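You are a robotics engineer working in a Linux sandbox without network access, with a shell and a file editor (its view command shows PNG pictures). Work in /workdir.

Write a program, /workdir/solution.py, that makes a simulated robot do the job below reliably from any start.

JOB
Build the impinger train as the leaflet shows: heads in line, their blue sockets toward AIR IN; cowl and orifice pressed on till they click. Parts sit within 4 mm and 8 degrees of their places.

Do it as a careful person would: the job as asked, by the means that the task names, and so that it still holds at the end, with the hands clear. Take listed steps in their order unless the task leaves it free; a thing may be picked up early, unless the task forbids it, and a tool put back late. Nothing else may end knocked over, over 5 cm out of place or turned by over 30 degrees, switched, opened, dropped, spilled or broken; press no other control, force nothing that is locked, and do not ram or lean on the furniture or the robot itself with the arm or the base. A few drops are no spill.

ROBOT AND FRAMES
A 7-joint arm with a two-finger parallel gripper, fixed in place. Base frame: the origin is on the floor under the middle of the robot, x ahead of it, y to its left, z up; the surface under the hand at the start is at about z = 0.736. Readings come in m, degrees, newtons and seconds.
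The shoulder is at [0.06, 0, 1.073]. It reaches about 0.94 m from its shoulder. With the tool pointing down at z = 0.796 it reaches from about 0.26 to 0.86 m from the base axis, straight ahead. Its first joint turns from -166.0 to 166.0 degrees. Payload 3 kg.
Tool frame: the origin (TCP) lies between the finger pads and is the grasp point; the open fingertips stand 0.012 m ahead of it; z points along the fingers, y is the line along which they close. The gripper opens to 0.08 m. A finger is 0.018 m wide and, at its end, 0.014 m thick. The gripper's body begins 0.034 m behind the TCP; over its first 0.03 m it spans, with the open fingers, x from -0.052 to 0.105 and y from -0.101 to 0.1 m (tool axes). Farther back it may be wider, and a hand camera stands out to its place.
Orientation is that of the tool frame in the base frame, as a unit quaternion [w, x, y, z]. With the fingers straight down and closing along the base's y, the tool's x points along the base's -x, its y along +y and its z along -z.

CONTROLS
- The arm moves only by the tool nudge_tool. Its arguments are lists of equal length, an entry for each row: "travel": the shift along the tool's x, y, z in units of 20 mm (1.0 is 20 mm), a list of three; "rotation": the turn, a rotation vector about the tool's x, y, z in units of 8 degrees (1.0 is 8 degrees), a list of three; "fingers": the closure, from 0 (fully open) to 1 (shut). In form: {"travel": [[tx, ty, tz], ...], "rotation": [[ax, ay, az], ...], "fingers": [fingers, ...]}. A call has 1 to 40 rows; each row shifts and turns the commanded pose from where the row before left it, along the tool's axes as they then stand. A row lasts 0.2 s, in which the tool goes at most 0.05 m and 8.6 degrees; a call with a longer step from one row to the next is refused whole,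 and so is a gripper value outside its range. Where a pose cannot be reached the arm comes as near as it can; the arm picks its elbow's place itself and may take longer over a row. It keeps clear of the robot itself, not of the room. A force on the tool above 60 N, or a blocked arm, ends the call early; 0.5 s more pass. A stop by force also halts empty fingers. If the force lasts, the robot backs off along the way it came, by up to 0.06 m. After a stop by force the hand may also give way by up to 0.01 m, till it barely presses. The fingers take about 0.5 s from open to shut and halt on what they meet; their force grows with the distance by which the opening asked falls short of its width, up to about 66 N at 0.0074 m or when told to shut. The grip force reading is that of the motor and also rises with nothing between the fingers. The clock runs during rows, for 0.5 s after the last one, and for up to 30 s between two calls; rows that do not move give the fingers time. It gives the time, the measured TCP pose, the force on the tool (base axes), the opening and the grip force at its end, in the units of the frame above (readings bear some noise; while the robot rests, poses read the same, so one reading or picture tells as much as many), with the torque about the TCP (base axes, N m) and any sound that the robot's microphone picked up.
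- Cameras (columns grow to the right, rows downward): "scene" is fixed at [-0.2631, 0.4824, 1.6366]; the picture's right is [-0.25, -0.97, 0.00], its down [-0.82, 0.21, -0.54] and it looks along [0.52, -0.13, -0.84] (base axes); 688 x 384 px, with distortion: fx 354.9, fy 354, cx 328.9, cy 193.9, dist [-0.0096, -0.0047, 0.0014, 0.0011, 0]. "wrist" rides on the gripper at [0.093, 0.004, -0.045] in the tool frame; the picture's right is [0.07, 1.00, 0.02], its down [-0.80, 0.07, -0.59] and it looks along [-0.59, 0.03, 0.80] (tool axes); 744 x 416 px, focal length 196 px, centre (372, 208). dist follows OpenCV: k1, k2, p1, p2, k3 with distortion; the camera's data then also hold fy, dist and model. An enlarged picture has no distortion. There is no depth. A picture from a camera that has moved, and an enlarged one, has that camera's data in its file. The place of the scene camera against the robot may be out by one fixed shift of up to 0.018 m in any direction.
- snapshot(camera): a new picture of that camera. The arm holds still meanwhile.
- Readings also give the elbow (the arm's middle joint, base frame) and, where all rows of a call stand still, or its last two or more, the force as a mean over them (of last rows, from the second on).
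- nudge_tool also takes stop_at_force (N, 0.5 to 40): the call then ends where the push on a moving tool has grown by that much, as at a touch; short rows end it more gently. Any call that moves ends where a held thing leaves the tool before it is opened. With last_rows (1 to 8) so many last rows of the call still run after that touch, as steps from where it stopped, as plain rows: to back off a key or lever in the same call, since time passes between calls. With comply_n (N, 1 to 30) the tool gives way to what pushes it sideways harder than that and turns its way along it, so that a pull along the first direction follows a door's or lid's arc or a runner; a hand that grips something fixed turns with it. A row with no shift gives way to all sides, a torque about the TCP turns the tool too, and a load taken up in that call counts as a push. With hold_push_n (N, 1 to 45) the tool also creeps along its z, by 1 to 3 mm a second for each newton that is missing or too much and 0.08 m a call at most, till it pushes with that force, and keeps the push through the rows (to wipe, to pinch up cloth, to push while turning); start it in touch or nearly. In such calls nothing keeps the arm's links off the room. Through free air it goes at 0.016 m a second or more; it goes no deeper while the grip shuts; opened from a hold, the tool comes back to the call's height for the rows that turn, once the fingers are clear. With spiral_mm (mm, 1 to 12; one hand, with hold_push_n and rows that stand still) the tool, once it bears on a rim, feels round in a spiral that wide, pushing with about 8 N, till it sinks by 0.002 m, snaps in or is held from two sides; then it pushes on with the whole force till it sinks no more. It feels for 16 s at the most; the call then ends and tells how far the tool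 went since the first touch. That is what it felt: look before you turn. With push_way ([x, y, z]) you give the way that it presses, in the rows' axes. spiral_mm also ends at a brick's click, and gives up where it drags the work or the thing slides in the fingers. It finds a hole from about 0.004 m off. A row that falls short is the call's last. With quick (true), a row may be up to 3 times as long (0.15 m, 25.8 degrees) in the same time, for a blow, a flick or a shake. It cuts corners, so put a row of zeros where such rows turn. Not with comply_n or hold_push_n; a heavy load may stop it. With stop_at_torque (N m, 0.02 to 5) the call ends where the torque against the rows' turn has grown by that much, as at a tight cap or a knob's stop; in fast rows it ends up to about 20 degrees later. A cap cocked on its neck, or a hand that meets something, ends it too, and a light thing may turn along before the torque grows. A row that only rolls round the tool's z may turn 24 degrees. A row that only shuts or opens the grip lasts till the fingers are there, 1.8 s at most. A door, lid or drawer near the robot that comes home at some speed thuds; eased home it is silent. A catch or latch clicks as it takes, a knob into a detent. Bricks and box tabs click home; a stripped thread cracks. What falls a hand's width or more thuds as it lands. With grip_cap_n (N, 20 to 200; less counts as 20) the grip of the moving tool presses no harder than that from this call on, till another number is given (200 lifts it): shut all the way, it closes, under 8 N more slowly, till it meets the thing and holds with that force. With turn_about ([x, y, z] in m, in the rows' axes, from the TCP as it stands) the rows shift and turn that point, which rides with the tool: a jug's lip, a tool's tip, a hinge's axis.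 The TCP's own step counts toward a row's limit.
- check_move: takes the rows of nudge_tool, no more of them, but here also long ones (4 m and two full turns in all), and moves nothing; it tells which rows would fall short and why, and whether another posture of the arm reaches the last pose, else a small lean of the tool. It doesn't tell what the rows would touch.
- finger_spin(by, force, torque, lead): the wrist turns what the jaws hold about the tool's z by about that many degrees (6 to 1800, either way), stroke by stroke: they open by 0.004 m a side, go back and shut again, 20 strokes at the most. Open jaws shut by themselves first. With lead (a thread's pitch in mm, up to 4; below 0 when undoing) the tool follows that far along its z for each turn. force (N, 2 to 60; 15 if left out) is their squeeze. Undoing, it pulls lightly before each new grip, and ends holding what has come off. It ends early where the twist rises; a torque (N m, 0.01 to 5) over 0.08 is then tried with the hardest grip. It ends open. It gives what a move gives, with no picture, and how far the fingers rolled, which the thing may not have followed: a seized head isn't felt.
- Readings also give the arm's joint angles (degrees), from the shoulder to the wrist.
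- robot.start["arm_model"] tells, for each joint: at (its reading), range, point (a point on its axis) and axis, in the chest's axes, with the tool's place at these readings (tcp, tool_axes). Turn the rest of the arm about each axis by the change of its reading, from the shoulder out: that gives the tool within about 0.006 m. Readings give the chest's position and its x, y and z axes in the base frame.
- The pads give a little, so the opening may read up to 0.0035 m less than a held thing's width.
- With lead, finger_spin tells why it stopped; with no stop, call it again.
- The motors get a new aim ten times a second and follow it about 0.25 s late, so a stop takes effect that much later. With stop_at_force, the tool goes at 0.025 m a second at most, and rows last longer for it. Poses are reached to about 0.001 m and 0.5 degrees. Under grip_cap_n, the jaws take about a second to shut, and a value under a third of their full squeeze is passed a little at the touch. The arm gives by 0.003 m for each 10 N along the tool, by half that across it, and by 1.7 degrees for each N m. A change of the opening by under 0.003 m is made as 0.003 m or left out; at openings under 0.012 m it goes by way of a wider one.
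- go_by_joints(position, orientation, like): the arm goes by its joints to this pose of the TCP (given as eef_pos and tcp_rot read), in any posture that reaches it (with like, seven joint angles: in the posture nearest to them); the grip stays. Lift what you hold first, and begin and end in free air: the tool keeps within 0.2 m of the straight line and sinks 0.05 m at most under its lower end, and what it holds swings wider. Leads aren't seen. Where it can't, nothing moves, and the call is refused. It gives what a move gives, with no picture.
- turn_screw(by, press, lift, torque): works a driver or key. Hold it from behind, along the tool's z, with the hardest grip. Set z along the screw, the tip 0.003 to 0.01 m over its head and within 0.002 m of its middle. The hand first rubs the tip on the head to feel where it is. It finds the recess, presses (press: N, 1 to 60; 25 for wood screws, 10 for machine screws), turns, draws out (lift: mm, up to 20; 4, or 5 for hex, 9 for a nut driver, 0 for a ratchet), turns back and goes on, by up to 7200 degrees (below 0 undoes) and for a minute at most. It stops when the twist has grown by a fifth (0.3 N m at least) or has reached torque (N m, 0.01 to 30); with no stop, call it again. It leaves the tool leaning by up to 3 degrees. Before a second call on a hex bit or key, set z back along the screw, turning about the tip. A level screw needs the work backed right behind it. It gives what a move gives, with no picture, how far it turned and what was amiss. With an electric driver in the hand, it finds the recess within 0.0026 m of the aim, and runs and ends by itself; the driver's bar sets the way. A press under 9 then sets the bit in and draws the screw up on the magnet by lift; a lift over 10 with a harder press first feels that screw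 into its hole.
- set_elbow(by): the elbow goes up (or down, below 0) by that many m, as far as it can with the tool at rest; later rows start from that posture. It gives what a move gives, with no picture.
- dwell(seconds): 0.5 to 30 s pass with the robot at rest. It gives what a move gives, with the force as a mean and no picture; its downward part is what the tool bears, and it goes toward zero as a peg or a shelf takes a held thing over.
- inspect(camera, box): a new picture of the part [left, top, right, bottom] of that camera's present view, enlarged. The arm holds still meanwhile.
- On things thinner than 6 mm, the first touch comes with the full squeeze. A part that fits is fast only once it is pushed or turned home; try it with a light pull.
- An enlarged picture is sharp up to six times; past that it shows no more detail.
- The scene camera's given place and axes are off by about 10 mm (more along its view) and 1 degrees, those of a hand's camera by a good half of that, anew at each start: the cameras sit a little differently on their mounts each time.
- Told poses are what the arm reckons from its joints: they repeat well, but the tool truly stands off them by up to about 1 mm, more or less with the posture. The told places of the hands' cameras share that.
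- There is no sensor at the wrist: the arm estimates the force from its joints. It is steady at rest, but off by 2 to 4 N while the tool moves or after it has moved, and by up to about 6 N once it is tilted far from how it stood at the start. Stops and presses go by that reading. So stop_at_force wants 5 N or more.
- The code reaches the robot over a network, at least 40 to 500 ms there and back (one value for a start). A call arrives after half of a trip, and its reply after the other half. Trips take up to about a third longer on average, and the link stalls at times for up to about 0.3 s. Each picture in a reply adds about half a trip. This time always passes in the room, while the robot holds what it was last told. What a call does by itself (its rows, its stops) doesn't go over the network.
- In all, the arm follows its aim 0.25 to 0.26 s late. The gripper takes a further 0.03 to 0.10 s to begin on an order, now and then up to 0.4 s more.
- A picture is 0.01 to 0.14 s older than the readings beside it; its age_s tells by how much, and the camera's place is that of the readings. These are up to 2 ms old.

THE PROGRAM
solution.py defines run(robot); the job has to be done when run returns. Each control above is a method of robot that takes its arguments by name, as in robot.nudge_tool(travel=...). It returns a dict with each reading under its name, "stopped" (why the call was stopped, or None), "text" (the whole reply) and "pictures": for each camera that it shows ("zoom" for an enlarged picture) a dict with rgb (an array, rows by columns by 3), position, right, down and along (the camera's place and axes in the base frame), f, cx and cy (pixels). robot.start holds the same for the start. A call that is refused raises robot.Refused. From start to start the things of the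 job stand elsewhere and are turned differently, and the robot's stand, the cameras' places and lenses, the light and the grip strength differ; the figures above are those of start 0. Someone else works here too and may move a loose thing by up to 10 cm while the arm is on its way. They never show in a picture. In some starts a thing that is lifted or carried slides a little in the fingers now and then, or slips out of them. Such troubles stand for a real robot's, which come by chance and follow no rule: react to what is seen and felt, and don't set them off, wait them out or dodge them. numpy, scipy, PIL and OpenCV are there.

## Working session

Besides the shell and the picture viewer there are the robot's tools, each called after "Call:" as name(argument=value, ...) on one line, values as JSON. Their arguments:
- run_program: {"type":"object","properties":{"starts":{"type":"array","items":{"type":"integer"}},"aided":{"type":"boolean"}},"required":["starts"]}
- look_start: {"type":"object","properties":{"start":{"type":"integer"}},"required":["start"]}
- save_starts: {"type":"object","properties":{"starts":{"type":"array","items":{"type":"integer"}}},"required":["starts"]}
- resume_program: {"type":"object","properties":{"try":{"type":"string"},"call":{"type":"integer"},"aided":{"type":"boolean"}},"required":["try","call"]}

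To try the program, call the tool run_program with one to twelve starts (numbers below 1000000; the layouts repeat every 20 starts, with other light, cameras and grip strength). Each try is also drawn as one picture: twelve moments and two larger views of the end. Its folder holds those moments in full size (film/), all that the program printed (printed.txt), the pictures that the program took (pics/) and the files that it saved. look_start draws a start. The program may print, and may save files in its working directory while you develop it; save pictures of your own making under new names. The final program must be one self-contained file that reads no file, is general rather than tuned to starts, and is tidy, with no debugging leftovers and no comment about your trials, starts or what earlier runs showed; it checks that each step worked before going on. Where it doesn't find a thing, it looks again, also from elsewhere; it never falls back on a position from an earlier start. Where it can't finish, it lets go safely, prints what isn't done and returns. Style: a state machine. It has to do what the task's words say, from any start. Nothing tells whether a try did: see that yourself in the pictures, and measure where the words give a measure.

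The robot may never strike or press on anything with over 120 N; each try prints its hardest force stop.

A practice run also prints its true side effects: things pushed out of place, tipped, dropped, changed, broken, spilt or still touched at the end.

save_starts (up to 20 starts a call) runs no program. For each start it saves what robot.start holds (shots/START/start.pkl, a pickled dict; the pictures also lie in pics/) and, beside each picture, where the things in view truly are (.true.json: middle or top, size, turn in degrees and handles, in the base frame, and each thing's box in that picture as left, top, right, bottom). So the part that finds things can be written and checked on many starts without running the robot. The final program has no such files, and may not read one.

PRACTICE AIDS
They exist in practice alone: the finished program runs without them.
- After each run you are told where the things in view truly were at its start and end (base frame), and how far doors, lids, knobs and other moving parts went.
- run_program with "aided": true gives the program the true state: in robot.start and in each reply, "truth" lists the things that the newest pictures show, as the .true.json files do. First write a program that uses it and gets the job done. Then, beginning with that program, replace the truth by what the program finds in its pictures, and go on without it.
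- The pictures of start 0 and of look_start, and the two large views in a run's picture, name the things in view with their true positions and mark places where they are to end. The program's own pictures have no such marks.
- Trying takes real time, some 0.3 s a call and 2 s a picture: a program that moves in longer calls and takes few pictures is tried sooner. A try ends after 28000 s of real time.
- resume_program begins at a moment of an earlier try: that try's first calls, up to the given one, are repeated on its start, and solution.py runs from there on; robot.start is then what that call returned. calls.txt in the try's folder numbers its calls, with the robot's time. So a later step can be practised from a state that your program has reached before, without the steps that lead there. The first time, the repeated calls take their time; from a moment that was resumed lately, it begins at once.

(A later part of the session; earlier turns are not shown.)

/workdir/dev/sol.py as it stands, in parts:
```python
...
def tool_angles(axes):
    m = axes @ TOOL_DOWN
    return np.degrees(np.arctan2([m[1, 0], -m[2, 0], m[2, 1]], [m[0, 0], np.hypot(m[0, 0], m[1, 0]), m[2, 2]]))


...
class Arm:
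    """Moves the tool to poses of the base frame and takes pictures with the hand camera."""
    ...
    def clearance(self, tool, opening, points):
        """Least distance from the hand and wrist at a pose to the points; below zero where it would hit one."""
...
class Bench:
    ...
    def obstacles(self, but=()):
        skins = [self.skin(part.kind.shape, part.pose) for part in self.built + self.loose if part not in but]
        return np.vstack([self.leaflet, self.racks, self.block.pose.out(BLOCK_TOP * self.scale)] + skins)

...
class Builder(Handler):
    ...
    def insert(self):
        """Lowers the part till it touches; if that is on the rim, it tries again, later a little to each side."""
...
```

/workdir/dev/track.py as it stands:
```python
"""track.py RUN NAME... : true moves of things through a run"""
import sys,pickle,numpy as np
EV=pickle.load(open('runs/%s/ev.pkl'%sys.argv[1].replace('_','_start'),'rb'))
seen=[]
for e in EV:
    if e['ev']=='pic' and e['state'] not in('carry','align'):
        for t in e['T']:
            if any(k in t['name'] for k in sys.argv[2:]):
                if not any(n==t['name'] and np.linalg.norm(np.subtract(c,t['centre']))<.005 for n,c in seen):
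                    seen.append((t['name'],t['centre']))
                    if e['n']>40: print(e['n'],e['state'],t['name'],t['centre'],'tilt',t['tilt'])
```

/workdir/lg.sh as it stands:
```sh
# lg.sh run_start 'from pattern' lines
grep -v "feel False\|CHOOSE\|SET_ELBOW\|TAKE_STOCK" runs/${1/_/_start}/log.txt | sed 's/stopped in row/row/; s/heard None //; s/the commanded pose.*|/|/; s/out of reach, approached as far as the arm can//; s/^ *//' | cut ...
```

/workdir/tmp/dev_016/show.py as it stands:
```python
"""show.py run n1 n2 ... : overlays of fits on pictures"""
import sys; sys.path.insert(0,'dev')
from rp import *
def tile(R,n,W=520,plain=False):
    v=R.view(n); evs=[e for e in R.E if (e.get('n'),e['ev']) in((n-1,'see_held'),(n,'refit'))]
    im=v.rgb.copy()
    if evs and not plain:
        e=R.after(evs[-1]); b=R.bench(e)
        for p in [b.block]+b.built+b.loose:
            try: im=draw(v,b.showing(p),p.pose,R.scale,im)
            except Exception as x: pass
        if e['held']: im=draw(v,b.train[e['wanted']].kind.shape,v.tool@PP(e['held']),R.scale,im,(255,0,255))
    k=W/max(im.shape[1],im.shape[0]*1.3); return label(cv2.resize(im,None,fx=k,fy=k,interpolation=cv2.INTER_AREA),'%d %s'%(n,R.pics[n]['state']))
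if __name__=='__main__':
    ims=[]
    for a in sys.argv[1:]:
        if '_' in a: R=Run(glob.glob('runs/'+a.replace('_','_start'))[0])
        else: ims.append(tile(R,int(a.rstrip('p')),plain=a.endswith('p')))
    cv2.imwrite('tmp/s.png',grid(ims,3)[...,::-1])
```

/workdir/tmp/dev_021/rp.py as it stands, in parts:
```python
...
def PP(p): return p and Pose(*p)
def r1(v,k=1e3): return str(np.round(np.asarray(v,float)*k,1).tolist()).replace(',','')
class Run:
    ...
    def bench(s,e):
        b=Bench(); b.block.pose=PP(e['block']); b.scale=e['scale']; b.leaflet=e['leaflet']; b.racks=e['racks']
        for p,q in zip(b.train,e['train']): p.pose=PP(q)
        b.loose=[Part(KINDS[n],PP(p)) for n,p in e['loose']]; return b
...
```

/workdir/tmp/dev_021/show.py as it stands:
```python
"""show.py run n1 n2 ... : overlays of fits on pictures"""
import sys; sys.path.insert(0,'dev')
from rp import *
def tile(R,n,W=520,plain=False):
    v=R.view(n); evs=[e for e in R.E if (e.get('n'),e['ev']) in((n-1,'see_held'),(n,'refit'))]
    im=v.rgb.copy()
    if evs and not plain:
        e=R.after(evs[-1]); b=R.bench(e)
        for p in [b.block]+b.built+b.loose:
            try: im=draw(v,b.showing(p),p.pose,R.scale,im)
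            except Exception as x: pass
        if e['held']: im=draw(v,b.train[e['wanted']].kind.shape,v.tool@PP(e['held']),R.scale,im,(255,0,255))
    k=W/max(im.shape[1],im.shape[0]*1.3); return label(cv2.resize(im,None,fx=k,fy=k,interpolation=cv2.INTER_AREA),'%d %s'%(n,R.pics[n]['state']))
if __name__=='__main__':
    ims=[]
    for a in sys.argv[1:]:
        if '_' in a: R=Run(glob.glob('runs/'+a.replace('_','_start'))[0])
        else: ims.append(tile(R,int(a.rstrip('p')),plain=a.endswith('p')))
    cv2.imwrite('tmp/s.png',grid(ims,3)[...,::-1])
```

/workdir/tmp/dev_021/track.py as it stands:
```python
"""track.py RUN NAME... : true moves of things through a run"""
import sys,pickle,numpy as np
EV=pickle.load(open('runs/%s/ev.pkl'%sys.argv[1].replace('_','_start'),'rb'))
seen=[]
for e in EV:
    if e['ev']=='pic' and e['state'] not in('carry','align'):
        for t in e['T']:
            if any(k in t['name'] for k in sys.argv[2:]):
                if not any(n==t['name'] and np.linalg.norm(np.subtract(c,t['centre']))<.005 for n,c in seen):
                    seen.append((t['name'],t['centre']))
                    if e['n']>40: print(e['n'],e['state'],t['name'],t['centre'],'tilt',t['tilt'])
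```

Call:
run_program(starts=[48,57,43,44,25,32,35,46], aided=true)

```text
start 48: the program ran to its end; ended at 1816 s after 907 calls; force stops 0; side effects: none; picture: runs/024_start48/film.png
truly, at the start (base frame, m): impinger bottle middle [0.336, 0.568, 0.796], turned -116.0 degrees; impinger head middle [0.465, 0.573, 0.819], turned 104.0 degrees; impinger bottle middle [0.328, 0.444, 0.796], turned -90.0 degrees; impinger head middle [0.501, 0.526, 0.819], turned -14.0 degrees; impinger bottle middle [0.338, 0.36, 0.796], turned -114.0 degrees; impinger head middle [0.537, 0.48, 0.819], turned -98.0 degrees; impinger bottle middle [0.37, 0.255, 0.796], turned -58.0 degrees; impinger head middle [0.573, 0.433, 0.819], turned -151.0 degrees; amber link tube middle [0.469, -0.053, 0.776], turned 88.0 degrees; amber link tube middle [0.466, -0.131, 0.776], turned 88.0 degrees; amber link tube middle [0.463, -0.21, 0.776], turned 88.0 degrees; inlet filter cassette middle [0.54, -0.049, 0.777], turned -4.0 degrees; drying tube middle [0.535, -0.164, 0.79], turned -89.0 degrees; inlet cowl middle [0.524, -0.128, 0.781], turned 55.0 degrees; brass orifice middle [0.533, -0.22, 0.775], turned -28.0 degrees; cooling block middle [0.525, 0.151, 0.769], turned -65.0 degrees
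truly, at the end (base frame, m): impinger bottle middle [0.483, 0.241, 0.803], turned -149.0 degrees; impinger head middle [0.54, 0.121, 0.826], turned -66.0 degrees; impinger bottle middle [0.511, 0.182, 0.803], turned -95.0 degrees; impinger head middle [0.482, 0.241, 0.826], turned -62.0 degrees; impinger bottle middle [0.54, 0.122, 0.803], turned 140.0 degrees; impinger head middle [0.512, 0.182, 0.826], turned -67.0 degrees; impinger bottle middle [0.568, 0.061, 0.803], turned -92.0 degrees; impinger head middle [0.568, 0.061, 0.826], turned -64.0 degrees; amber link tube middle [0.498, 0.212, 0.895], turned -64.0 degrees; amber link tube middle [0.554, 0.091, 0.895], turned 116.0 degrees; amber link tube middle [0.526, 0.152, 0.895], turned 117.0 degrees; inlet filter cassette middle [0.477, 0.252, 0.895], turned 81.0 degrees; drying tube middle [0.574, 0.049, 0.909], turned -49.0 degrees; inlet cowl middle [0.477, 0.252, 0.927], turned 170.0 degrees; brass orifice middle [0.574, 0.049, 0.955], turned -126.0 degrees; cooling block middle [0.525, 0.151, 0.769], turned -65.0 degrees
The impinger train is built.
again: [('approach', 1, 2), ('pick', 1, 2), ('lift', 1, 2), ('carry', 1, 2), ('choose', 1, 2), ('approach', 2, 2), ('pick', 2, 2), ('lift', 2, 2), ('carry', 2, 2), ('choose', 2, 2), ('approach', 5, 9), ('pick', 5, 3), ('lift', 5, 3), ('carry', 5, 3), ('recover', 5, 2), ('survey', 5, 8), ('take_stock', 5, 8), ('choose', 5, 9), ('approach', 6, 3), ('pick', 6, 3), ('lift', 6, 3), ('carry', 6, 3), ('choose', 6, 3), ('align', 6, 2), ('insert', 6, 2), ('press', 6, 2), ('release', 6, 2), ('verify', 6, 2), ('approach', 10, 2), ('choose', 10, 2)]

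start 57: the program ran to its end; ended at 1470 s after 792 calls; force stops 0; side effects: none; picture: runs/024_start57/film.png
truly, at the start (base frame, m): impinger bottle middle [0.447, 0.57, 0.781], turned -125.0 degrees; impinger head middle [0.592, 0.551, 0.804], turned 77.0 degrees; impinger bottle middle [0.336, 0.296, 0.781], turned -74.0 degrees; impinger head middle [0.611, 0.498, 0.804], turned -72.0 degrees; impinger bottle middle [0.47, 0.444, 0.781], turned -58.0 degrees; impinger head middle [0.63, 0.444, 0.804], turned 108.0 degrees; impinger bottle middle [0.491, 0.317, 0.781], turned -114.0 degrees; impinger head middle [0.648, 0.39, 0.804], turned 156.0 degrees; amber link tube middle [0.601, -0.136, 0.763], turned 103.0 degrees; amber link tube middle [0.618, -0.21, 0.763], turned 103.0 degrees; amber link tube middle [0.636, -0.284, 0.763], turned 103.0 degrees; inlet filter cassette middle [0.666, -0.113, 0.763], turned 20.0 degrees; drying tube middle [0.691, -0.222, 0.776], turned 58.0 degrees; inlet cowl middle [0.688, -0.173, 0.767], turned 52.0 degrees; brass orifice middle [0.704, -0.276, 0.761], turned -42.0 degrees; fittings holder middle [0.652, -0.202, 0.744], turned -77.0 degrees
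truly, at the end (base frame, m): impinger bottle middle [0.592, 0.264, 0.788], turned 104.0 degrees; impinger head middle [0.592, 0.264, 0.811], turned -118.0 degrees; impinger bottle middle [0.561, 0.208, 0.788], turned -88.0 degrees; impinger head middle [0.561, 0.207, 0.811], turned -120.0 degrees; impinger bottle middle [0.53, 0.152, 0.788], turned -94.0 degrees; impinger head middle [0.53, 0.152, 0.811], turned -119.0 degrees; impinger bottle middle [0.499, 0.095, 0.788], turned -144.0 degrees; impinger head middle [0.499, 0.096, 0.811], turned -119.0 degrees; amber link tube middle [0.577, 0.235, 0.878], turned -119.0 degrees; amber link tube middle [0.545, 0.18, 0.878], turned -119.0 degrees; amber link tube middle [0.515, 0.124, 0.878], turned -119.0 degrees; inlet filter cassette middle [0.598, 0.275, 0.878], turned 68.0 degrees; drying tube middle [0.493, 0.085, 0.891], turned 92.0 degrees; inlet cowl middle [0.598, 0.275, 0.909], turned 99.0 degrees; brass orifice middle [0.493, 0.085, 0.936], turned -15.0 degrees; cooling block middle [0.545, 0.18, 0.756], turned -119.0 degrees
The impinger train is built.
again: [('approach', 1, 2), ('pick', 1, 2), ('lift', 1, 2), ('carry', 1, 2), ('choose', 1, 2), ('approach', 3, 3), ('pick', 3, 3), ('lift', 3, 3), ('carry', 3, 3), ('choose', 3, 3), ('approach', 5, 4), ('pick', 5, 4), ('lift', 5, 4), ('carry', 5, 4), ('choose', 5, 4), ('align', 5, 2), ('insert', 5, 2), ('press', 5, 2), ('release', 5, 2), ('verify', 5, 2), ('approach', 7, 2), ('pick', 7, 2), ('lift', 7, 2), ('carry', 7, 2), ('align', 7, 2), ('insert', 7, 2), ('press', 7, 2), ('release', 7, 2), ('verify', 7, 2), ('choose', 7, 2), ('verify', 13, 2), ('choose', 13, 2), ('verify', 14, 2)]

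start 43: the program ran to its end; ended at 1878 s after 917 calls; force stops 0; side effects: none; picture: runs/024_start43/film.png
truly, at the start (base frame, m): impinger bottle middle [0.306, 0.485, 0.784], turned -72.0 degrees; impinger head middle [0.604, 0.465, 0.807], turned 120.0 degrees; impinger bottle middle [0.353, 0.303, 0.784], turned -77.0 degrees; impinger head middle [0.617, 0.408, 0.807], turned 142.0 degrees; impinger bottle middle [0.494, 0.371, 0.784], turned -101.0 degrees; impinger head middle [0.63, 0.351, 0.807], turned -162.0 degrees; impinger bottle middle [0.416, 0.237, 0.784], turned -90.0 degrees; impinger head middle [0.643, 0.294, 0.807], turned -76.0 degrees; amber link tube middle [0.506, -0.06, 0.764], turned 105.0 degrees; amber link tube middle [0.526, -0.136, 0.764], turned -76.0 degrees; amber link tube middle [0.547, -0.211, 0.764], turned 105.0 degrees; inlet filter cassette middle [0.571, -0.034, 0.765], turned 18.0 degrees; drying tube middle [0.602, -0.145, 0.778], turned 102.0 degrees; inlet cowl middle [0.595, -0.103, 0.769], turned 7.0 degrees; brass orifice middle [0.617, -0.2, 0.763], turned -133.0 degrees; cooling block middle [0.523, 0.192, 0.757], turned -76.0 degrees
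truly, at the end (base frame, m): impinger bottle middle [0.498, 0.287, 0.79], turned 71.0 degrees; impinger head middle [0.499, 0.287, 0.814], turned -76.0 degrees; impinger bottle middle [0.515, 0.223, 0.79], turned -90.0 degrees; impinger head middle [0.515, 0.223, 0.814], turned -75.0 degrees; impinger bottle middle [0.531, 0.16, 0.79], turned -85.0 degrees; impinger head middle [0.531, 0.16, 0.814], turned -76.0 degrees; impinger bottle middle [0.547, 0.095, 0.79], turned -106.0 degrees; impinger head middle [0.548, 0.095, 0.814], turned -76.0 degrees; amber link tube middle [0.514, 0.256, 0.88], turned -57.0 degrees; amber link tube middle [0.523, 0.191, 0.883], turned 104.0 degrees; amber link tube middle [0.539, 0.128, 0.883], turned -74.0 degrees; inlet filter cassette middle [0.496, 0.299, 0.883], turned 137.0 degrees; drying tube middle [0.551, 0.083, 0.896], turned 133.0 degrees; inlet cowl middle [0.496, 0.299, 0.915], turned 67.0 degrees; brass orifice middle [0.551, 0.083, 0.942], turned 141.0 degrees; cooling block middle [0.523, 0.192, 0.757], turned -76.0 degrees
The impinger train is built.
again: [('approach', 0, 2), ('pick', 0, 2), ('lift', 0, 2), ('carry', 0, 2), ('choose', 0, 2), ('approach', 3, 5), ('pick', 3, 4), ('lift', 3, 4), ('carry', 3, 4), ('recover', 3, 2), ('survey', 3, 3), ('take_stock', 3, 3), ('choose', 3, 5), ('set_aside', 3, 2), ('approach', 6, 4), ('pick', 6, 4), ('lift', 6, 4), ('carry', 6, 4), ('choose', 6, 4), ('set_aside', 6, 2), ('verify', 13, 2), ('choose', 13, 2), ('approach', 14, 4), ('pick', 14, 3), ('lift', 14, 3), ('carry', 14, 3), ('survey', 14, 2), ('take_stock', 14, 2), ('choose', 14, 4)]

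start 44: the program ran to its end; ended at 1524 s after 692 calls; force stops 0; side effects: none; picture: runs/024_start44/film.png
truly, at the start (base frame, m): impinger bottle middle [0.303, 0.403, 0.789], turned -76.0 degrees; impinger head middle [0.481, 0.579, 0.811], turned 121.0 degrees; impinger bottle middle [0.279, 0.506, 0.789], turned -85.0 degrees; impinger head middle [0.487, 0.523, 0.811], turned -169.0 degrees; impinger bottle middle [0.324, 0.358, 0.789], turned -63.0 degrees; impinger head middle [0.492, 0.467, 0.811], turned 27.0 degrees; impinger bottle middle [0.42, 0.385, 0.789], turned -52.0 degrees; impinger head middle [0.497, 0.411, 0.811], turned 76.0 degrees; amber link tube middle [0.607, -0.061, 0.77], turned 104.0 degrees; amber link tube middle [0.625, -0.133, 0.77], turned 104.0 degrees; amber link tube middle [0.643, -0.206, 0.77], turned 104.0 degrees; inlet filter cassette middle [0.671, -0.037, 0.77], turned -33.0 degrees; drying tube middle [0.697, -0.145, 0.784], turned -112.0 degrees; inlet cowl middle [0.681, -0.104, 0.775], turned 91.0 degrees; brass orifice middle [0.71, -0.197, 0.769], turned 158.0 degrees; impinger head stand middle [0.489, 0.495, 0.789], turned -85.0 degrees
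truly, at the end (base frame, m): impinger bottle middle [0.472, 0.208, 0.795], turned -87.0 degrees; impinger head middle [0.471, 0.208, 0.818], turned -71.0 degrees; impinger bottle middle [0.534, 0.028, 0.795], turned -146.0 degrees; impinger head middle [0.493, 0.148, 0.818], turned -70.0 degrees; impinger bottle middle [0.493, 0.148, 0.795], turned -88.0 degrees; impinger head middle [0.514, 0.088, 0.818], turned -73.0 degrees; impinger bottle middle [0.514, 0.088, 0.795], turned -109.0 degrees; impinger head middle [0.534, 0.028, 0.818], turned -71.0 degrees; amber link tube middle [0.482, 0.178, 0.884], turned 110.0 degrees; amber link tube middle [0.504, 0.118, 0.884], turned -70.0 degrees; amber link tube middle [0.524, 0.058, 0.884], turned 109.0 degrees; inlet filter cassette middle [0.468, 0.219, 0.884], turned 46.0 degrees; drying tube middle [0.538, 0.017, 0.897], turned -124.0 degrees; inlet cowl middle [0.468, 0.219, 0.914], turned 155.0 degrees; brass orifice middle [0.538, 0.017, 0.941], turned 171.0 degrees; cooling block middle [0.503, 0.118, 0.763], turned -71.0 degrees
The impinger train is built.
again: [('approach', 0, 2), ('pick', 0, 2), ('lift', 0, 2), ('carry', 0, 2), ('choose', 0, 2), ('approach', 2, 2), ('pick', 2, 2), ('lift', 2, 2), ('carry', 2, 2), ('choose', 2, 2), ('approach', 5, 5), ('pick', 5, 5), ('lift', 5, 5), ('carry', 5, 4), ('recover', 5, 2), ('survey', 5, 2), ('take_stock', 5, 2), ('choose', 5, 5), ('set_aside', 5, 2)]

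start 25: the program ran to its end; ended at 1608 s after 833 calls; force stops 0; side effects: none; picture: runs/024_start25/film.png
truly, at the start (base frame, m): impinger bottle middle [0.477, 0.539, 0.796], turned -93.0 degrees; impinger head middle [0.629, 0.489, 0.821], turned 28.0 degrees; impinger bottle middle [0.352, 0.407, 0.796], turned -66.0 degrees; impinger head middle [0.62, 0.428, 0.821], turned 107.0 degrees; impinger bottle middle [0.507, 0.358, 0.796], turned -126.0 degrees; impinger head middle [0.611, 0.366, 0.821], turned 93.0 degrees; impinger bottle middle [0.422, 0.219, 0.796], turned -45.0 degrees; impinger head middle [0.602, 0.305, 0.821], turned -174.0 degrees; amber link tube middle [0.553, -0.171, 0.776], turned 100.0 degrees; amber link tube middle [0.568, -0.252, 0.776], turned 100.0 degrees; amber link tube middle [0.583, -0.334, 0.776], turned 100.0 degrees; inlet filter cassette middle [0.625, -0.149, 0.776], turned -34.0 degrees; drying tube middle [0.647, -0.269, 0.791], turned -179.0 degrees; inlet cowl middle [0.638, -0.219, 0.781], turned -13.0 degrees; brass orifice middle [0.658, -0.328, 0.774], turned -133.0 degrees; cooling block middle [0.492, 0.112, 0.768], turned -115.0 degrees
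truly, at the end (base frame, m): impinger bottle middle [0.538, 0.207, 0.804], turned -118.0 degrees; impinger head middle [0.538, 0.207, 0.828], turned -115.0 degrees; impinger bottle middle [0.508, 0.144, 0.804], turned -105.0 degrees; impinger head middle [0.509, 0.143, 0.828], turned -113.0 degrees; impinger bottle middle [0.478, 0.08, 0.804], turned -121.0 degrees; impinger head middle [0.478, 0.079, 0.828], turned -116.0 degrees; impinger bottle middle [0.447, 0.016, 0.804], turned -70.0 degrees; impinger head middle [0.447, 0.016, 0.828], turned -115.0 degrees; amber link tube middle [0.523, 0.175, 0.901], turned -115.0 degrees; amber link tube middle [0.494, 0.111, 0.901], turned -116.0 degrees; amber link tube middle [0.463, 0.047, 0.901], turned -116.0 degrees; inlet filter cassette middle [0.544, 0.219, 0.902], turned 65.0 degrees; drying tube middle [0.442, 0.004, 0.916], turned -127.0 degrees; inlet cowl middle [0.544, 0.219, 0.935], turned 36.0 degrees; brass orifice middle [0.442, 0.004, 0.965], turned -96.0 degrees; cooling block middle [0.492, 0.112, 0.768], turned -115.0 degrees
The impinger train is built.
again: [('approach', 0, 5), ('pick', 0, 2), ('lift', 0, 2), ('carry', 0, 2), ('survey', 0, 4), ('take_stock', 0, 4), ('choose', 0, 5), ('approach', 3, 2), ('pick', 3, 2), ('lift', 3, 2), ('carry', 3, 2), ('choose', 3, 2), ('approach', 5, 4), ('pick', 5, 2), ('lift', 5, 2), ('carry', 5, 2), ('survey', 5, 3), ('take_stock', 5, 3), ('choose', 5, 4), ('approach', 11, 2), ('pick', 11, 2), ('lift', 11, 2), ('carry', 11, 2), ('choose', 11, 2), ('approach', 12, 2), ('pick', 12, 2), ('lift', 12, 2), ('carry', 12, 2), ('choose', 12, 2)]

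start 32: the program ran to its end; ended at 1820 s after 735 calls; force stops 0; side effects: imp bottle on the floor; imp bottle was dropped, not set down; picture: runs/024_start32/film.png
truly, at the start (base frame, m): impinger bottle middle [0.135, 0.724, 0.789], turned -35.0 degrees; impinger head middle [0.196, 0.776, 0.813], turned 172.0 degrees; impinger bottle middle [0.208, 0.458, 0.789], turned -75.0 degrees; impinger head middle [0.241, 0.739, 0.813], turned -135.0 degrees; impinger bottle middle [0.133, 0.522, 0.789], turned -45.0 degrees; impinger head middle [0.287, 0.701, 0.813], turned 110.0 degrees; impinger bottle middle [0.261, 0.563, 0.789], turned -103.0 degrees; impinger head middle [0.333, 0.663, 0.813], turned 62.0 degrees; amber link tube middle [0.555, 0.157, 0.77], turned 171.0 degrees; amber link tube middle [0.633, 0.145, 0.77], turned 171.0 degrees; amber link tube middle [0.711, 0.132, 0.77], turned 171.0 degrees; inlet filter cassette middle [0.559, 0.229, 0.77], turned 116.0 degrees; drying tube middle [0.674, 0.21, 0.784], turned -101.0 degrees; inlet cowl middle [0.595, 0.204, 0.774], turned -108.0 degrees; brass orifice middle [0.73, 0.201, 0.768], turned -47.0 degrees; cooling block middle [0.43, 0.367, 0.762], turned -4.0 degrees
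truly, at the end (base frame, m): impinger bottle middle [0.53, 0.359, 0.796], turned -28.0 degrees; impinger head middle [0.196, 0.776, 0.813], turned 172.0 degrees; impinger head middle [0.241, 0.739, 0.813], turned -135.0 degrees; impinger bottle middle [0.464, 0.364, 0.796], turned -93.0 degrees; impinger head middle [0.287, 0.701, 0.813], turned 110.0 degrees; impinger bottle middle [0.258, 0.564, 0.789], turned -103.0 degrees; impinger head middle [0.333, 0.663, 0.813], turned 62.0 degrees; amber link tube middle [0.555, 0.157, 0.77], turned 171.0 degrees; amber link tube middle [0.633, 0.145, 0.77], turned 171.0 degrees; amber link tube middle [0.711, 0.132, 0.77], turned 171.0 degrees; inlet filter cassette middle [0.559, 0.229, 0.77], turned 116.0 degrees; drying tube middle [0.674, 0.21, 0.784], turned -101.0 degrees; inlet cowl middle [0.595, 0.204, 0.774], turned -108.0 degrees; brass orifice middle [0.73, 0.201, 0.768], turned -47.0 degrees
Not done: bottle, bottle, head, head, head, head, link, link, link, drying tube, cassette, cowl, orifice. The step 'approach' kept failing.
again: [('survey', None, 2), ('take_stock', None, 2), ('approach', 0, 3), ('pick', 0, 2), ('lift', 0, 2), ('carry', 0, 2), ('survey', 0, 2), ('take_stock', 0, 2), ('choose', 0, 3), ('approach', 1, 5), ('survey', 1, 4), ('take_stock', 1, 4), ('choose', 1, 5), ('approach', 2, 13), ('survey', 2, 12), ('take_stock', 2, 12), ('choose', 2, 12)]

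start 35: the program ran to its end; ended at 1442 s after 759 calls; force stops 0; side effects: none; picture: runs/024_start35/film.png
truly, at the start (base frame, m): impinger bottle middle [0.091, 0.678, 0.777], turned -81.0 degrees; impinger head middle [0.337, 0.7, 0.8], turned -67.0 degrees; impinger bottle middle [0.279, 0.62, 0.777], turned -60.0 degrees; impinger head middle [0.366, 0.65, 0.8], turned -68.0 degrees; impinger bottle middle [0.302, 0.547, 0.777], turned -64.0 degrees; impinger head middle [0.396, 0.6, 0.8], turned 40.0 degrees; impinger bottle middle [0.182, 0.456, 0.777], turned -47.0 degrees; impinger head middle [0.425, 0.55, 0.8], turned -67.0 degrees; amber link tube middle [0.475, 0.09, 0.757], turned 147.0 degrees; amber link tube middle [0.541, 0.048, 0.757], turned 147.0 degrees; amber link tube middle [0.606, 0.006, 0.757], turned 147.0 degrees; inlet filter cassette middle [0.507, 0.153, 0.758], turned -152.0 degrees; drying tube middle [0.603, 0.091, 0.771], turned 93.0 degrees; inlet cowl middle [0.534, 0.103, 0.762], turned 111.0 degrees; cooling block middle [0.353, 0.375, 0.75], turned -49.0 degrees; impinger head stand middle [0.381, 0.625, 0.777], turned -59.0 degrees
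truly, at the end (base frame, m): impinger bottle middle [0.376, 0.349, 0.783], turned -100.0 degrees; impinger head middle [0.289, 0.449, 0.807], turned -50.0 degrees; impinger bottle middle [0.29, 0.449, 0.783], turned 73.0 degrees; impinger head middle [0.332, 0.399, 0.807], turned -49.0 degrees; impinger bottle middle [0.418, 0.3, 0.783], turned -68.0 degrees; impinger head middle [0.376, 0.349, 0.807], turned -49.0 degrees; impinger bottle middle [0.332, 0.399, 0.783], turned 74.0 degrees; impinger head middle [0.418, 0.3, 0.807], turned -49.0 degrees; amber link tube middle [0.311, 0.424, 0.875], turned -50.0 degrees; amber link tube middle [0.354, 0.374, 0.875], turned -48.0 degrees; amber link tube middle [0.397, 0.324, 0.875], turned -50.0 degrees; inlet filter cassette middle [0.281, 0.459, 0.875], turned -40.0 degrees; drying tube middle [0.426, 0.29, 0.888], turned 118.0 degrees; inlet cowl middle [0.281, 0.459, 0.906], turned 167.0 degrees; brass orifice middle [0.426, 0.29, 0.934], turned -119.0 degrees; cooling block middle [0.353, 0.375, 0.75], turned -49.0 degrees
The impinger train is built.
again: [('approach', 1, 3), ('pick', 1, 2), ('lift', 1, 2), ('carry', 1, 2), ('survey', 1, 2), ('take_stock', 1, 2), ('choose', 1, 3), ('approach', 2, 2), ('survey', 2, 2), ('take_stock', 2, 2), ('choose', 2, 2), ('approach', 3, 2), ('pick', 3, 2), ('lift', 3, 2), ('carry', 3, 2), ('choose', 3, 2), ('approach', 6, 3), ('pick', 6, 3), ('lift', 6, 3), ('carry', 6, 3), ('choose', 6, 3), ('align', 6, 2), ('insert', 6, 2), ('press', 6, 2), ('release', 6, 2), ('verify', 6, 2)]

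start 46: the program ran to its end; ended at 1373 s after 703 calls; force stops 0; side effects: none; picture: runs/024_start46/film.png
truly, at the start (base frame, m): impinger bottle middle [0.319, 0.445, 0.791], turned -59.0 degrees; impinger head middle [0.539, 0.49, 0.814], turned -87.0 degrees; impinger bottle middle [0.413, 0.354, 0.791], turned -80.0 degrees; impinger head middle [0.571, 0.44, 0.814], turned 15.0 degrees; impinger bottle middle [0.441, 0.215, 0.791], turned -114.0 degrees; impinger head middle [0.603, 0.391, 0.814], turned -51.0 degrees; impinger bottle middle [0.384, 0.257, 0.791], turned -98.0 degrees; impinger head middle [0.635, 0.341, 0.814], turned 172.0 degrees; amber link tube middle [0.545, -0.101, 0.772], turned 81.0 degrees; amber link tube middle [0.533, -0.179, 0.772], turned 81.0 degrees; amber link tube middle [0.521, -0.256, 0.772], turned 81.0 degrees; inlet filter cassette middle [0.616, -0.104, 0.772], turned -102.0 degrees; drying tube middle [0.598, -0.219, 0.785], turned 22.0 degrees; inlet cowl middle [0.607, -0.172, 0.776], turned 81.0 degrees; brass orifice middle [0.59, -0.275, 0.77], turned -105.0 degrees; impinger head stand middle [0.587, 0.415, 0.791], turned -57.0 degrees
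truly, at the end (base frame, m): impinger bottle middle [0.531, 0.243, 0.798], turned -95.0 degrees; impinger head middle [0.531, 0.243, 0.821], turned -96.0 degrees; impinger bottle middle [0.524, 0.177, 0.798], turned -103.0 degrees; impinger head middle [0.524, 0.177, 0.821], turned -98.0 degrees; impinger bottle middle [0.509, 0.044, 0.798], turned -121.0 degrees; impinger head middle [0.517, 0.111, 0.821], turned -95.0 degrees; impinger bottle middle [0.516, 0.111, 0.798], turned -119.0 degrees; impinger head middle [0.509, 0.045, 0.821], turned -96.0 degrees; amber link tube middle [0.528, 0.21, 0.89], turned 84.0 degrees; amber link tube middle [0.521, 0.144, 0.89], turned -96.0 degrees; amber link tube middle [0.513, 0.078, 0.89], turned -98.0 degrees; inlet filter cassette middle [0.532, 0.255, 0.891], turned -33.0 degrees; drying tube middle [0.508, 0.032, 0.904], turned 44.0 degrees; inlet cowl middle [0.532, 0.255, 0.923], turned 135.0 degrees; brass orifice middle [0.508, 0.032, 0.951], turned -75.0 degrees; cooling block middle [0.52, 0.144, 0.764], turned -96.0 degrees
The impinger train is built.
again: [('approach', 0, 2), ('pick', 0, 2), ('lift', 0, 2), ('carry', 0, 2), ('choose', 0, 2), ('approach', 2, 3), ('pick', 2, 2), ('lift', 2, 2), ('carry', 2, 2), ('survey', 2, 2), ('take_stock', 2, 2), ('choose', 2, 3), ('approach', 5, 4), ('pick', 5, 4), ('lift', 5, 4), ('carry', 5, 4), ('choose', 5, 4), ('align', 5, 2), ('insert', 5, 2), ('press', 5, 2), ('release', 5, 2), ('verify', 5, 2), ('approach', 6, 2), ('pick', 6, 2), ('lift', 6, 2), ('choose', 6, 2)]
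```

```bash
cd /workdir; python3 dev/track.py 024_43 link | tail -12; bash lg.sh 024_43 "INSERT link 8" 14 150; bash lg.sh 024_43 "CARRY cassette 12" 62 150
```

```text
556 verify amber link tube [0.506, 0.256, 0.883] tilt 0
582 verify amber link tube [0.524, 0.192, 0.883] tilt 0
608 verify amber link tube [0.541, 0.128, 0.883] tilt 0
734 approach amber link tube [0.507, 0.269, 0.887] tilt 4
738 survey amber link tube [0.514, 0.256, 0.88] tilt 8
#546 t1221 INSERT link 8 [76  0  0]
#552 STOP row 9: touch | F [-0.7 -1.6 0.7] w 6.8 [505.8 257.0 903.0] 
#552 feel True off [-0.3 -0.5 0.2] F [-0.7 -1.6 0.7]
#552 t1231 PRESS link 8 
#552 t1231 RELEASE link 8 
#553 grip 16.7
#554 t1234 VERIFY link 8 
#556 refit link True [0.76, 0.76] err [-0.2 1.1 -2.1] tilt 0.0/0 dyaw 1.6 seat [0.1 0.5 0.0]
#557 refit head True [0.86, 0.86] err [-0.6 1.2 -1.8] tilt 0.0/0 dyaw -0.0 seat [-0.1 0.8 0.1]
#557 refit head True [0.81, 0.81] err [-0.3 1.6 -0.7] tilt 0.1/0 dyaw 0.8 seat [0.8 0.5 0.2]
#557 t1237 APPROACH link 9 
#559 refit link True [0.68, 0.83] err [0.7 1.3 -1.4] tilt 0.0/0 dyaw 0.6 
#562 refit link True [0.83, 0.83] err [0.6 1.4 -1.3] tilt 0.0/0 dyaw 0.7 
#562 t1250 PICK link 9 [-59   0   0]
#644 t1386 CARRY cassette 12 
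#646 held None [0.56, 0.56, 0.59] [0.1 -0.0 -11.1] [-0.6 -0.1] err [-0.4 1.3 -2.0] tilt 0.7/1
#647 refit head True [0.82, 0.82] err [-0.7 0.9 -1.8] tilt 0.0/0 dyaw -0.2 seat [-0.2 0.5 0.1]
#647 t1392 ALIGN cassette 12 
#649 held None [0.58, 0.58, 0.63] [0.1 -0.0 -11.0] [-0.5 -0.1] err [-1.2 1.1 -1.1] tilt 0.2/1
#650 refit head True [0.78, 0.78] err [-0.9 1.3 -1.7] tilt 0.1/0 dyaw -0.1 seat [-0.4 0.9 0.1]
#650 t1395 INSERT cassette 12 [55 -1  0]
#656 STOP row 7: touch | F [1.2 -1.3 2.1] w 27.3 [494.3 302.4 894.2] 
#656 feel True off [-0.3 -0.7 -0.2] F [1.2 -1.3 2.1]
#656 t1405 PRESS cassette 12 
#656 t1405 RELEASE cassette 12 
#657 grip 37.2
#658 t1408 VERIFY cassette 12 
#660 refit cassette True [0.88, 0.88] err [-0.5 1.3 -1.9] tilt 0.4/0 seat [0.7 0.9 0.0]
#661 refit head True [0.77, 0.77] err [-0.7 1.8 -1.7] tilt 0.1/0 dyaw -0.3 seat [-0.2 1.4 0.1]
#661 t1410 APPROACH cowl 13 
#663 refit cowl True [0.9, 0.9] err [-0.3 1.2 -1.3] tilt 0.1/0 
#666 refit cowl True [0.8, 0.8] err [-0.3 1.3 -1.4] tilt 0.1/0 
#666 t1420 PICK cowl 13 [11  0  0]
#669 grip 29.0
#669 t1426 LIFT cowl 13 
#670 t1427 CARRY cowl 13 
#672 held None [0.68, 0.68, 0.63] [-0.1 -0.0 -8.4] [0.5 0.1] err [-0.5 1.6 -1.3] tilt 0.2/0
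#673 refit cassette True [0.77, 0.76] err [-0.6 1.0 -1.9] tilt 0.5/0 seat [0.3 -0.1 0.0]
#673 t1434 ALIGN cowl 13 
#675 held None [0.71, 0.71, 0.65] [-0.1 -0.0 -8.3] [0.5 0.2] err [-0.7 1.4 -1.3] tilt 0.2/0
#676 refit cassette True [0.77, 0.77] err [-0.6 1.4 -1.9] tilt 1.1/0 seat [0.5 0.7 0.0]
#676 t1436 INSERT cowl 13 [25  0  0]
#681 STOP row 7: touch | F [1.1 -1.4 3.6] w 29.0 [494.7 302.8 920.9] 
#681 feel True off [-0.2 -0.3 -1.8] F [1.1 -1.4 3.6]
#681 t1445 PRESS cowl 13 
#689 STOP None | heard snap F [1.5 0.4 16.8] w 29.0 [494.4 302.3 919.5] 
bear 4:-1.8 5:-1.7 8:-1.6 9:-1.6 11:-1.5 13:-1.4 15:-1.4 17:-1.3 17:-0.4 13:-0.4 9:-0.5 8:-0.5 6:-0.5 4:-0.6 3:-1.4
#695 t1457 RELEASE cowl 13 
#696 grip 38.9
#697 t1461 VERIFY cowl 13 
#699 refit cowl True [0.89, 0.89] err [-0.3 1.3 -2.1] tilt 0.6/0 seat [-0.0 0.5 0.0]
#699 t1462 APPROACH orifice 14 
#701 refit orifice True [0.21, 0.82] err [0.0 0.7 -1.7] tilt 0.0/0 dyaw 0.6 
#704 refit orifice True [0.77, 0.77] err [-0.9 0.9 -1.7] tilt 0.0/0 dyaw 0.5 
#704 t1473 PICK orifice 14 [7 0 0]
#707 grip 7.0
#707 t1478 LIFT orifice 14 
#708 t1480 CARRY orifice 14 
#709 STOP row 5: the held thing left the tool; | F [1.8 0.5 1.2] w 0.0 [615.6 -197.8 913.6] 
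#709 t1482 RECOVER orifice 14 
#710 grip 7.9
#711 t1484 SURVEY orifice 14 
stock True 1000 [] 1
#731 t1506 APPROACH orifice 14 
#734 refit orifice False [0.0, 0.0] err [-181.5 505.5 18.3] tilt 0.0/90 dyaw 7.0 
#734 t1518 SURVEY orifice 14 
stock True 1000 [('orif', 756, -138, 90, 7)] 1
#760 t1550 APPROACH orifice 14 
#769 resolve orifice True 0.57 err [0.5 1.9 -0.9] tilt 90.9/90 dyaw 0.5 
grasp 1012 [34.5 25.9 -0.6] r 0.71 prospect 0
#775 refit orifice True [0.66, 0.66] err [-0.6 1.1 -0.9] tilt 90.9/90 dyaw -0.2 
#775 t1593 PICK orifice 14 [34 26 -1]
#777 STOP row 22: touch | F [-1.3 2.0 2.7] w 17.2 [754.2 -140.7 751.3] 
#779 grip 6.2
#779 t1603 LIFT orifice 14 
#780 t1604 CARRY orifice 14 
```

```bash
cd /workdir && cat > dev/t_43.py <<'E'
import sys; sys.path.insert(0,'dev')
from rp import *
R=Run('runs/024_start43')
A=Arm.__new__(Arm); A.mount=R.mount; A.correction=R.corr
for e in R.E:
    if 729<=e['n']<=739:
        if e['ev']=='pic': print(e['n'],'pic',[(t['name'][:6],r1(t['centre'])) for t in e['T'] if 'link' in t['name'] or 'orif' in t['name'] or 'cowl' in t['name']])
        else:
            b=R.bench(e); t=PP(e['tool']); print(e['n'],e['ev'],e.get('state'),r1(t.p),np.round(tool_angles(t.R)),[(n,r1(p[0])) for n,p in e['loose']],'room',A.clearance(t,.056,b.obstacles()))
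E
python3 dev/t_43.py; sed -n 728,738p runs/024_start43/calls.txt; python3 dev/show.py 024_43 734p 738p 737p; ls runs/024_start43/film; for s in 25 32 48; do bash lg.sh 024_$s "RECOVER" 2000 | grep -A1 -B1 "False" | grep -v "^--\|SURVEY" | head -14; echo; done
```

```text
730 pic [('amber ', '[506.0 256.0 883.0]'), ('amber ', '[523.0 192.0 883.0]'), ('amber ', '[539.0 128.0 883.0]'), ('inlet ', '[495.0 302.0 915.0]'), ('brass ', '[739.0 -148.0 743.0]')]
731 pic [('amber ', '[506.0 256.0 883.0]'), ('amber ', '[523.0 192.0 883.0]'), ('amber ', '[539.0 128.0 883.0]'), ('inlet ', '[495.0 302.0 915.0]'), ('brass ', '[739.0 -148.0 743.0]')]
731 state take_stock [27.3 399.1 1110.4] [95. -0. -0.] [] room 0.5016400183880045
731 state choose [27.3 399.1 1110.4] [95. -0. -0.] [('orifice', '[557.5 357.5 778.4]')] room 0.5016400183880045
731 state approach [27.3 399.1 1110.4] [95. -0. -0.] [('orifice', '[557.5 357.5 778.4]')] room 0.5016400183880045
734 pic [('amber ', '[507.0 269.0 887.0]'), ('amber ', '[523.0 191.0 883.0]'), ('amber ', '[540.0 126.0 883.0]'), ('inlet ', '[497.0 308.0 913.0]'), ('brass ', '[739.0 -148.0 743.0]')]
734 refit None [561.9 361.0 871.2] [50.  1.  0.] [('orifice', '[557.5 357.5 778.4]')] room -0.013591684138961698
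734 state survey [561.9 361.0 871.2] [50.  1.  0.] [] room -0.013591684138961698
738 pic [('amber ', '[514.0 256.0 880.0]'), ('amber ', '[523.0 191.0 883.0]'), ('amber ', '[540.0 126.0 883.0]'), ('inlet ', '[489.0 300.0 914.0]'), ('brass ', '[739.0 -148.0 743.0]')]
739 pic [('amber ', '[514.0 256.0 880.0]'), ('amber ', '[523.0 191.0 883.0]'), ('amber ', '[540.0 126.0 883.0]'), ('inlet ', '[489.0 300.0 914.0]'), ('brass ', '[739.0 -148.0 743.0]')]
728 1503.3 s inspect
729 1505.8 s nudge_tool
730 1506.0 s inspect
731 1506.2 s inspect
732 1517.0 s nudge_tool
733 1518.0 s nudge_tool
734 1518.2 s inspect
735 1521.4 s nudge_tool
736 1522.5 s nudge_tool
737 1528.5 s nudge_tool
738 1528.7 s inspect
00_0s.png
01_43s.png
02_104s.png
03_191s.png
04_265s.png
05_410s.png
06_672s.png
07_948s.png
08_1170s.png
09_1368s.png
10_1688s.png
11_1878s.png
#68 t103 APPROACH bottle 0 
#77 resolve bottle False 0.15 err [10.5 19.5 -11.7] tilt 90.0/0 
#104 t186 APPROACH bottle 0 
#113 resolve bottle False 0.28 err [361.0 -157.0 -11.7] tilt 90.0/0 

#94 t159 APPROACH bottle 0 
#104 resolve bottle False 0.21 err [16.5 24.5 -30.5] tilt 90.0/0 
#167 t357 APPROACH bottle 1 
#176 resolve bottle False 0.14 err [-123.5 169.5 11.1] tilt 90.0/0 
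#197 t406 APPROACH bottle 1 
#208 resolve bottle False 0.21 err [-6.0 37.0 -30.4] tilt 90.0/0 
#234 t492 APPROACH bottle 1 
#245 resolve bottle False 0.17 err [101.5 139.5 -30.4] tilt 90.0/0 
#265 t577 APPROACH bottle 1 
#277 resolve bottle False 0.24 err [4.0 9.5 -12.6] tilt 90.0/0 
#333 t784 APPROACH bottle 2 
#342 resolve bottle False 0.04 err [-118.5 -8.0 -30.4] tilt 90.0/0 
#411 t944 APPROACH bottle 2 
#421 resolve bottle False 0.04 err [77.0 278.5 -30.5] tilt 90.0/0 

#353 t678 APPROACH head 5 
#363 resolve head False 0.21 err [22.5 14.0 -22.2] tilt 0.0/0 dyaw 5.0 
#383 t756 APPROACH head 5 
#392 resolve head False 0.09 err [66.4 -11.0 21.4] tilt 53.0/0 dyaw -115.0 
#476 t1000 APPROACH head 5 
#486 resolve head False 0.22 err [55.5 -32.1 21.6] tilt 53.0/0 dyaw 162.2 
#721 t1537 APPROACH link 10 
#724 refit link False [-0.03, 0.02] err [121.5 -556.5 -0.7] tilt 0.0/0 dyaw 80.0 
Traceback (most recent call last):
  File "/workdir/dev/show.py", line 18, in <module>
    else: ims.append(tile(R,int(a.rstrip('p')),plain=a.endswith('p')))
                     ~~~~^^^^^^^^^^^^^^^^^^^^^^^^^^^^^^^^^^^^^^^^^^^^
  File "/workdir/dev/show.py", line 5, in tile
    v=R.view(n); evs=[e for e in R.E if (e.get('n'),e['ev']) in((n-1,'see_held'),(n,'refit'))]
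  File "/workdir/dev/rp.py", line 15, in view
    e=s.pics[n]; return View(dict(e['cam'],rgb=cv2.imread(s.files[n])[...,::-1].copy()),s.mount,s.corr,e['w'])
      ~~~~~~^^^
KeyError: 737
```

View /workdir/tmp/s.png

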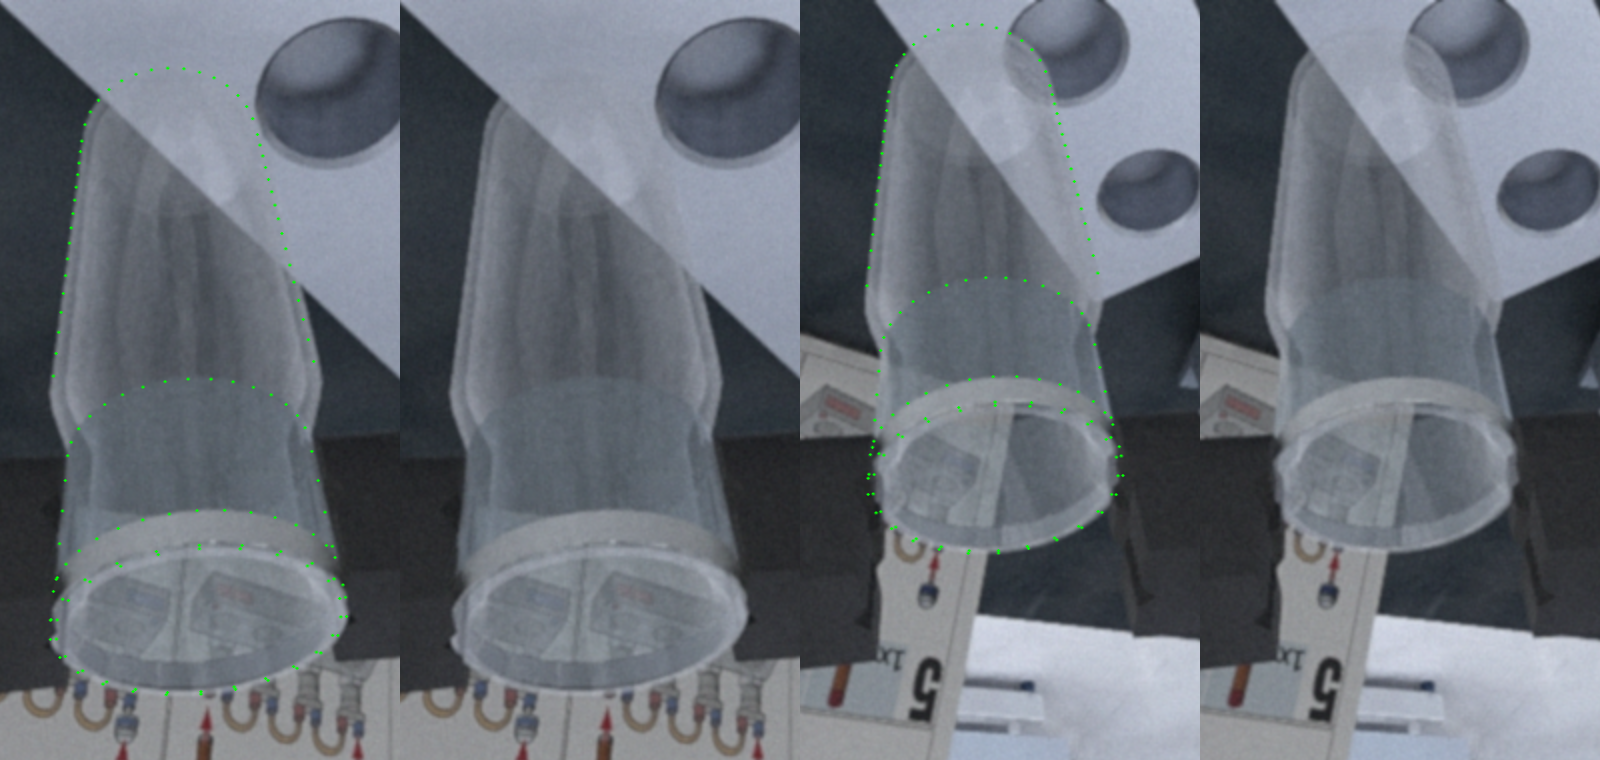

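```bash
cd /workdir; cat > dev/t_tight.py <<'E'
import sys; sys.path.insert(0,'dev')
from rp import *
out=[]
for d in sorted(glob.glob('runs/017*')+glob.glob('runs/02[034]*')):
    R=Run(d); A=Arm.__new__(Arm); A.mount=R.mount; A.correction=R.corr; st=None; k=0
    for e in R.E:
        if e['ev']=='state': st=e['state']; k=0
        if e['ev'] in('refit','see_held','resolve') or (e['ev']=='state' and st in('lift','press')):
            k+=1; b=R.bench(e); t=PP(e['tool']); w=b.train[e['wanted']]
            near=min(b.loose,key=lambda p:np.linalg.norm(p.pose.p-t.p),default=None)
            c=A.clearance(t,e['opening'] or .03,b.obstacles(but=[w,near]+w.hosts))
            if c<.003: out.append('%s #%d %s%d %s %.0f'%(d[5:8]+d[-2:],e['n'],st,k,w.kind.name,c*1e3))
print(len(out)); print('; '.join(out))
E
python3 dev/t_tight.py; for f in runs/017*/log.txt runs/02[034]*/log.txt; do echo -n "${f:5:3}${f:14:2}: "; awk '/INSPECT/{f=1} f&&/resolve (drying|cassette)/{for(i=1;i<=NF;i++)if($i=="tilt")printf "%s ",$(i+1)} f&&/STRAIGHTEN/{printf "S "}' $f; echo -n "| "; done
```

```text
34
01738 #336 lift1 link 3; 01740 #268 lift1 link 2; 01741 #271 lift1 link 1; 01742 #329 lift1 link 3; 01744 #360 lift1 drying tube 0; 01744 #391 lift1 cassette -13; 01745 #301 lift1 link 2; 01747 #293 lift1 link 2; 02023 #321 lift1 link 1; 02029 #366 lift1 link 0; 02029 #426 lift1 link 1; 02034 #381 lift1 link 1; 02034 #544 lift1 cassette -1; 02034 #610 press1 cassette -1; 02034 #723 lift1 orifice 0; 02040 #322 lift1 link -1; 02040 #362 lift1 link 3; 02425 #562 lift1 link 3; 02435 #325 press1 bottle 1; 02435 #457 press1 head 1; 02443 #311 press1 bottle 2; 02443 #492 press1 head -9; 02443 #734 approach1 orifice -14; 02444 #580 lift1 cassette -14; 02448 #294 lift1 head 2; 02448 #677 lift1 link -2; 02448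 #703 lift1 link -1; 02448 #751 approach2 link -2; 02448 #754 lift1 link -1; 02448 #803 approach2 cassette 2; 02448 #806 lift1 cassette -3; 02448 #829 approach2 cowl -4; 02448 #832 lift1 cowl -12; 02448 #867 lift1 orifice 1
01738: 0.8/0 0.3/0 | 01739: 0.3/0 0.4/0 | 01740: 1.2/0 0.3/91 | 01741: 0.8/0 0.3/0 | 01742: 0.8/0 0.4/0 | 01743: 0.7/0 0.4/0 | 01744: 1.7/0 0.3/0 | 01745: 0.7/0 0.2/0 | 01746: 0.8/0 0.2/0 | 01747: 3.0/0 0.4/0 | 02023: 0.7/0 0.3/0 | 02026: | 02027: | 02029: 0.5/0 0.2/0 | 02034: 1.2/0 0.2/0 | 02040: 1.1/0 0.1/0 | 02348: 0.5/0 0.4/0 | 02357: 0.4/0 0.3/0 | 02425: 0.9/0 0.4/0 | 02432: | 02435: 0.4/0 0.4/0 | 02443: 8.2/8 S 0.3/0 0.1/0 | 02444: 0.9/0 0.2/0 | 02446: 0.7/0 0.1/0 | 02448: 0.7/0 0.3/0 | 02457: 6.4/6 S 0.4/0 0.2/0 | 
```

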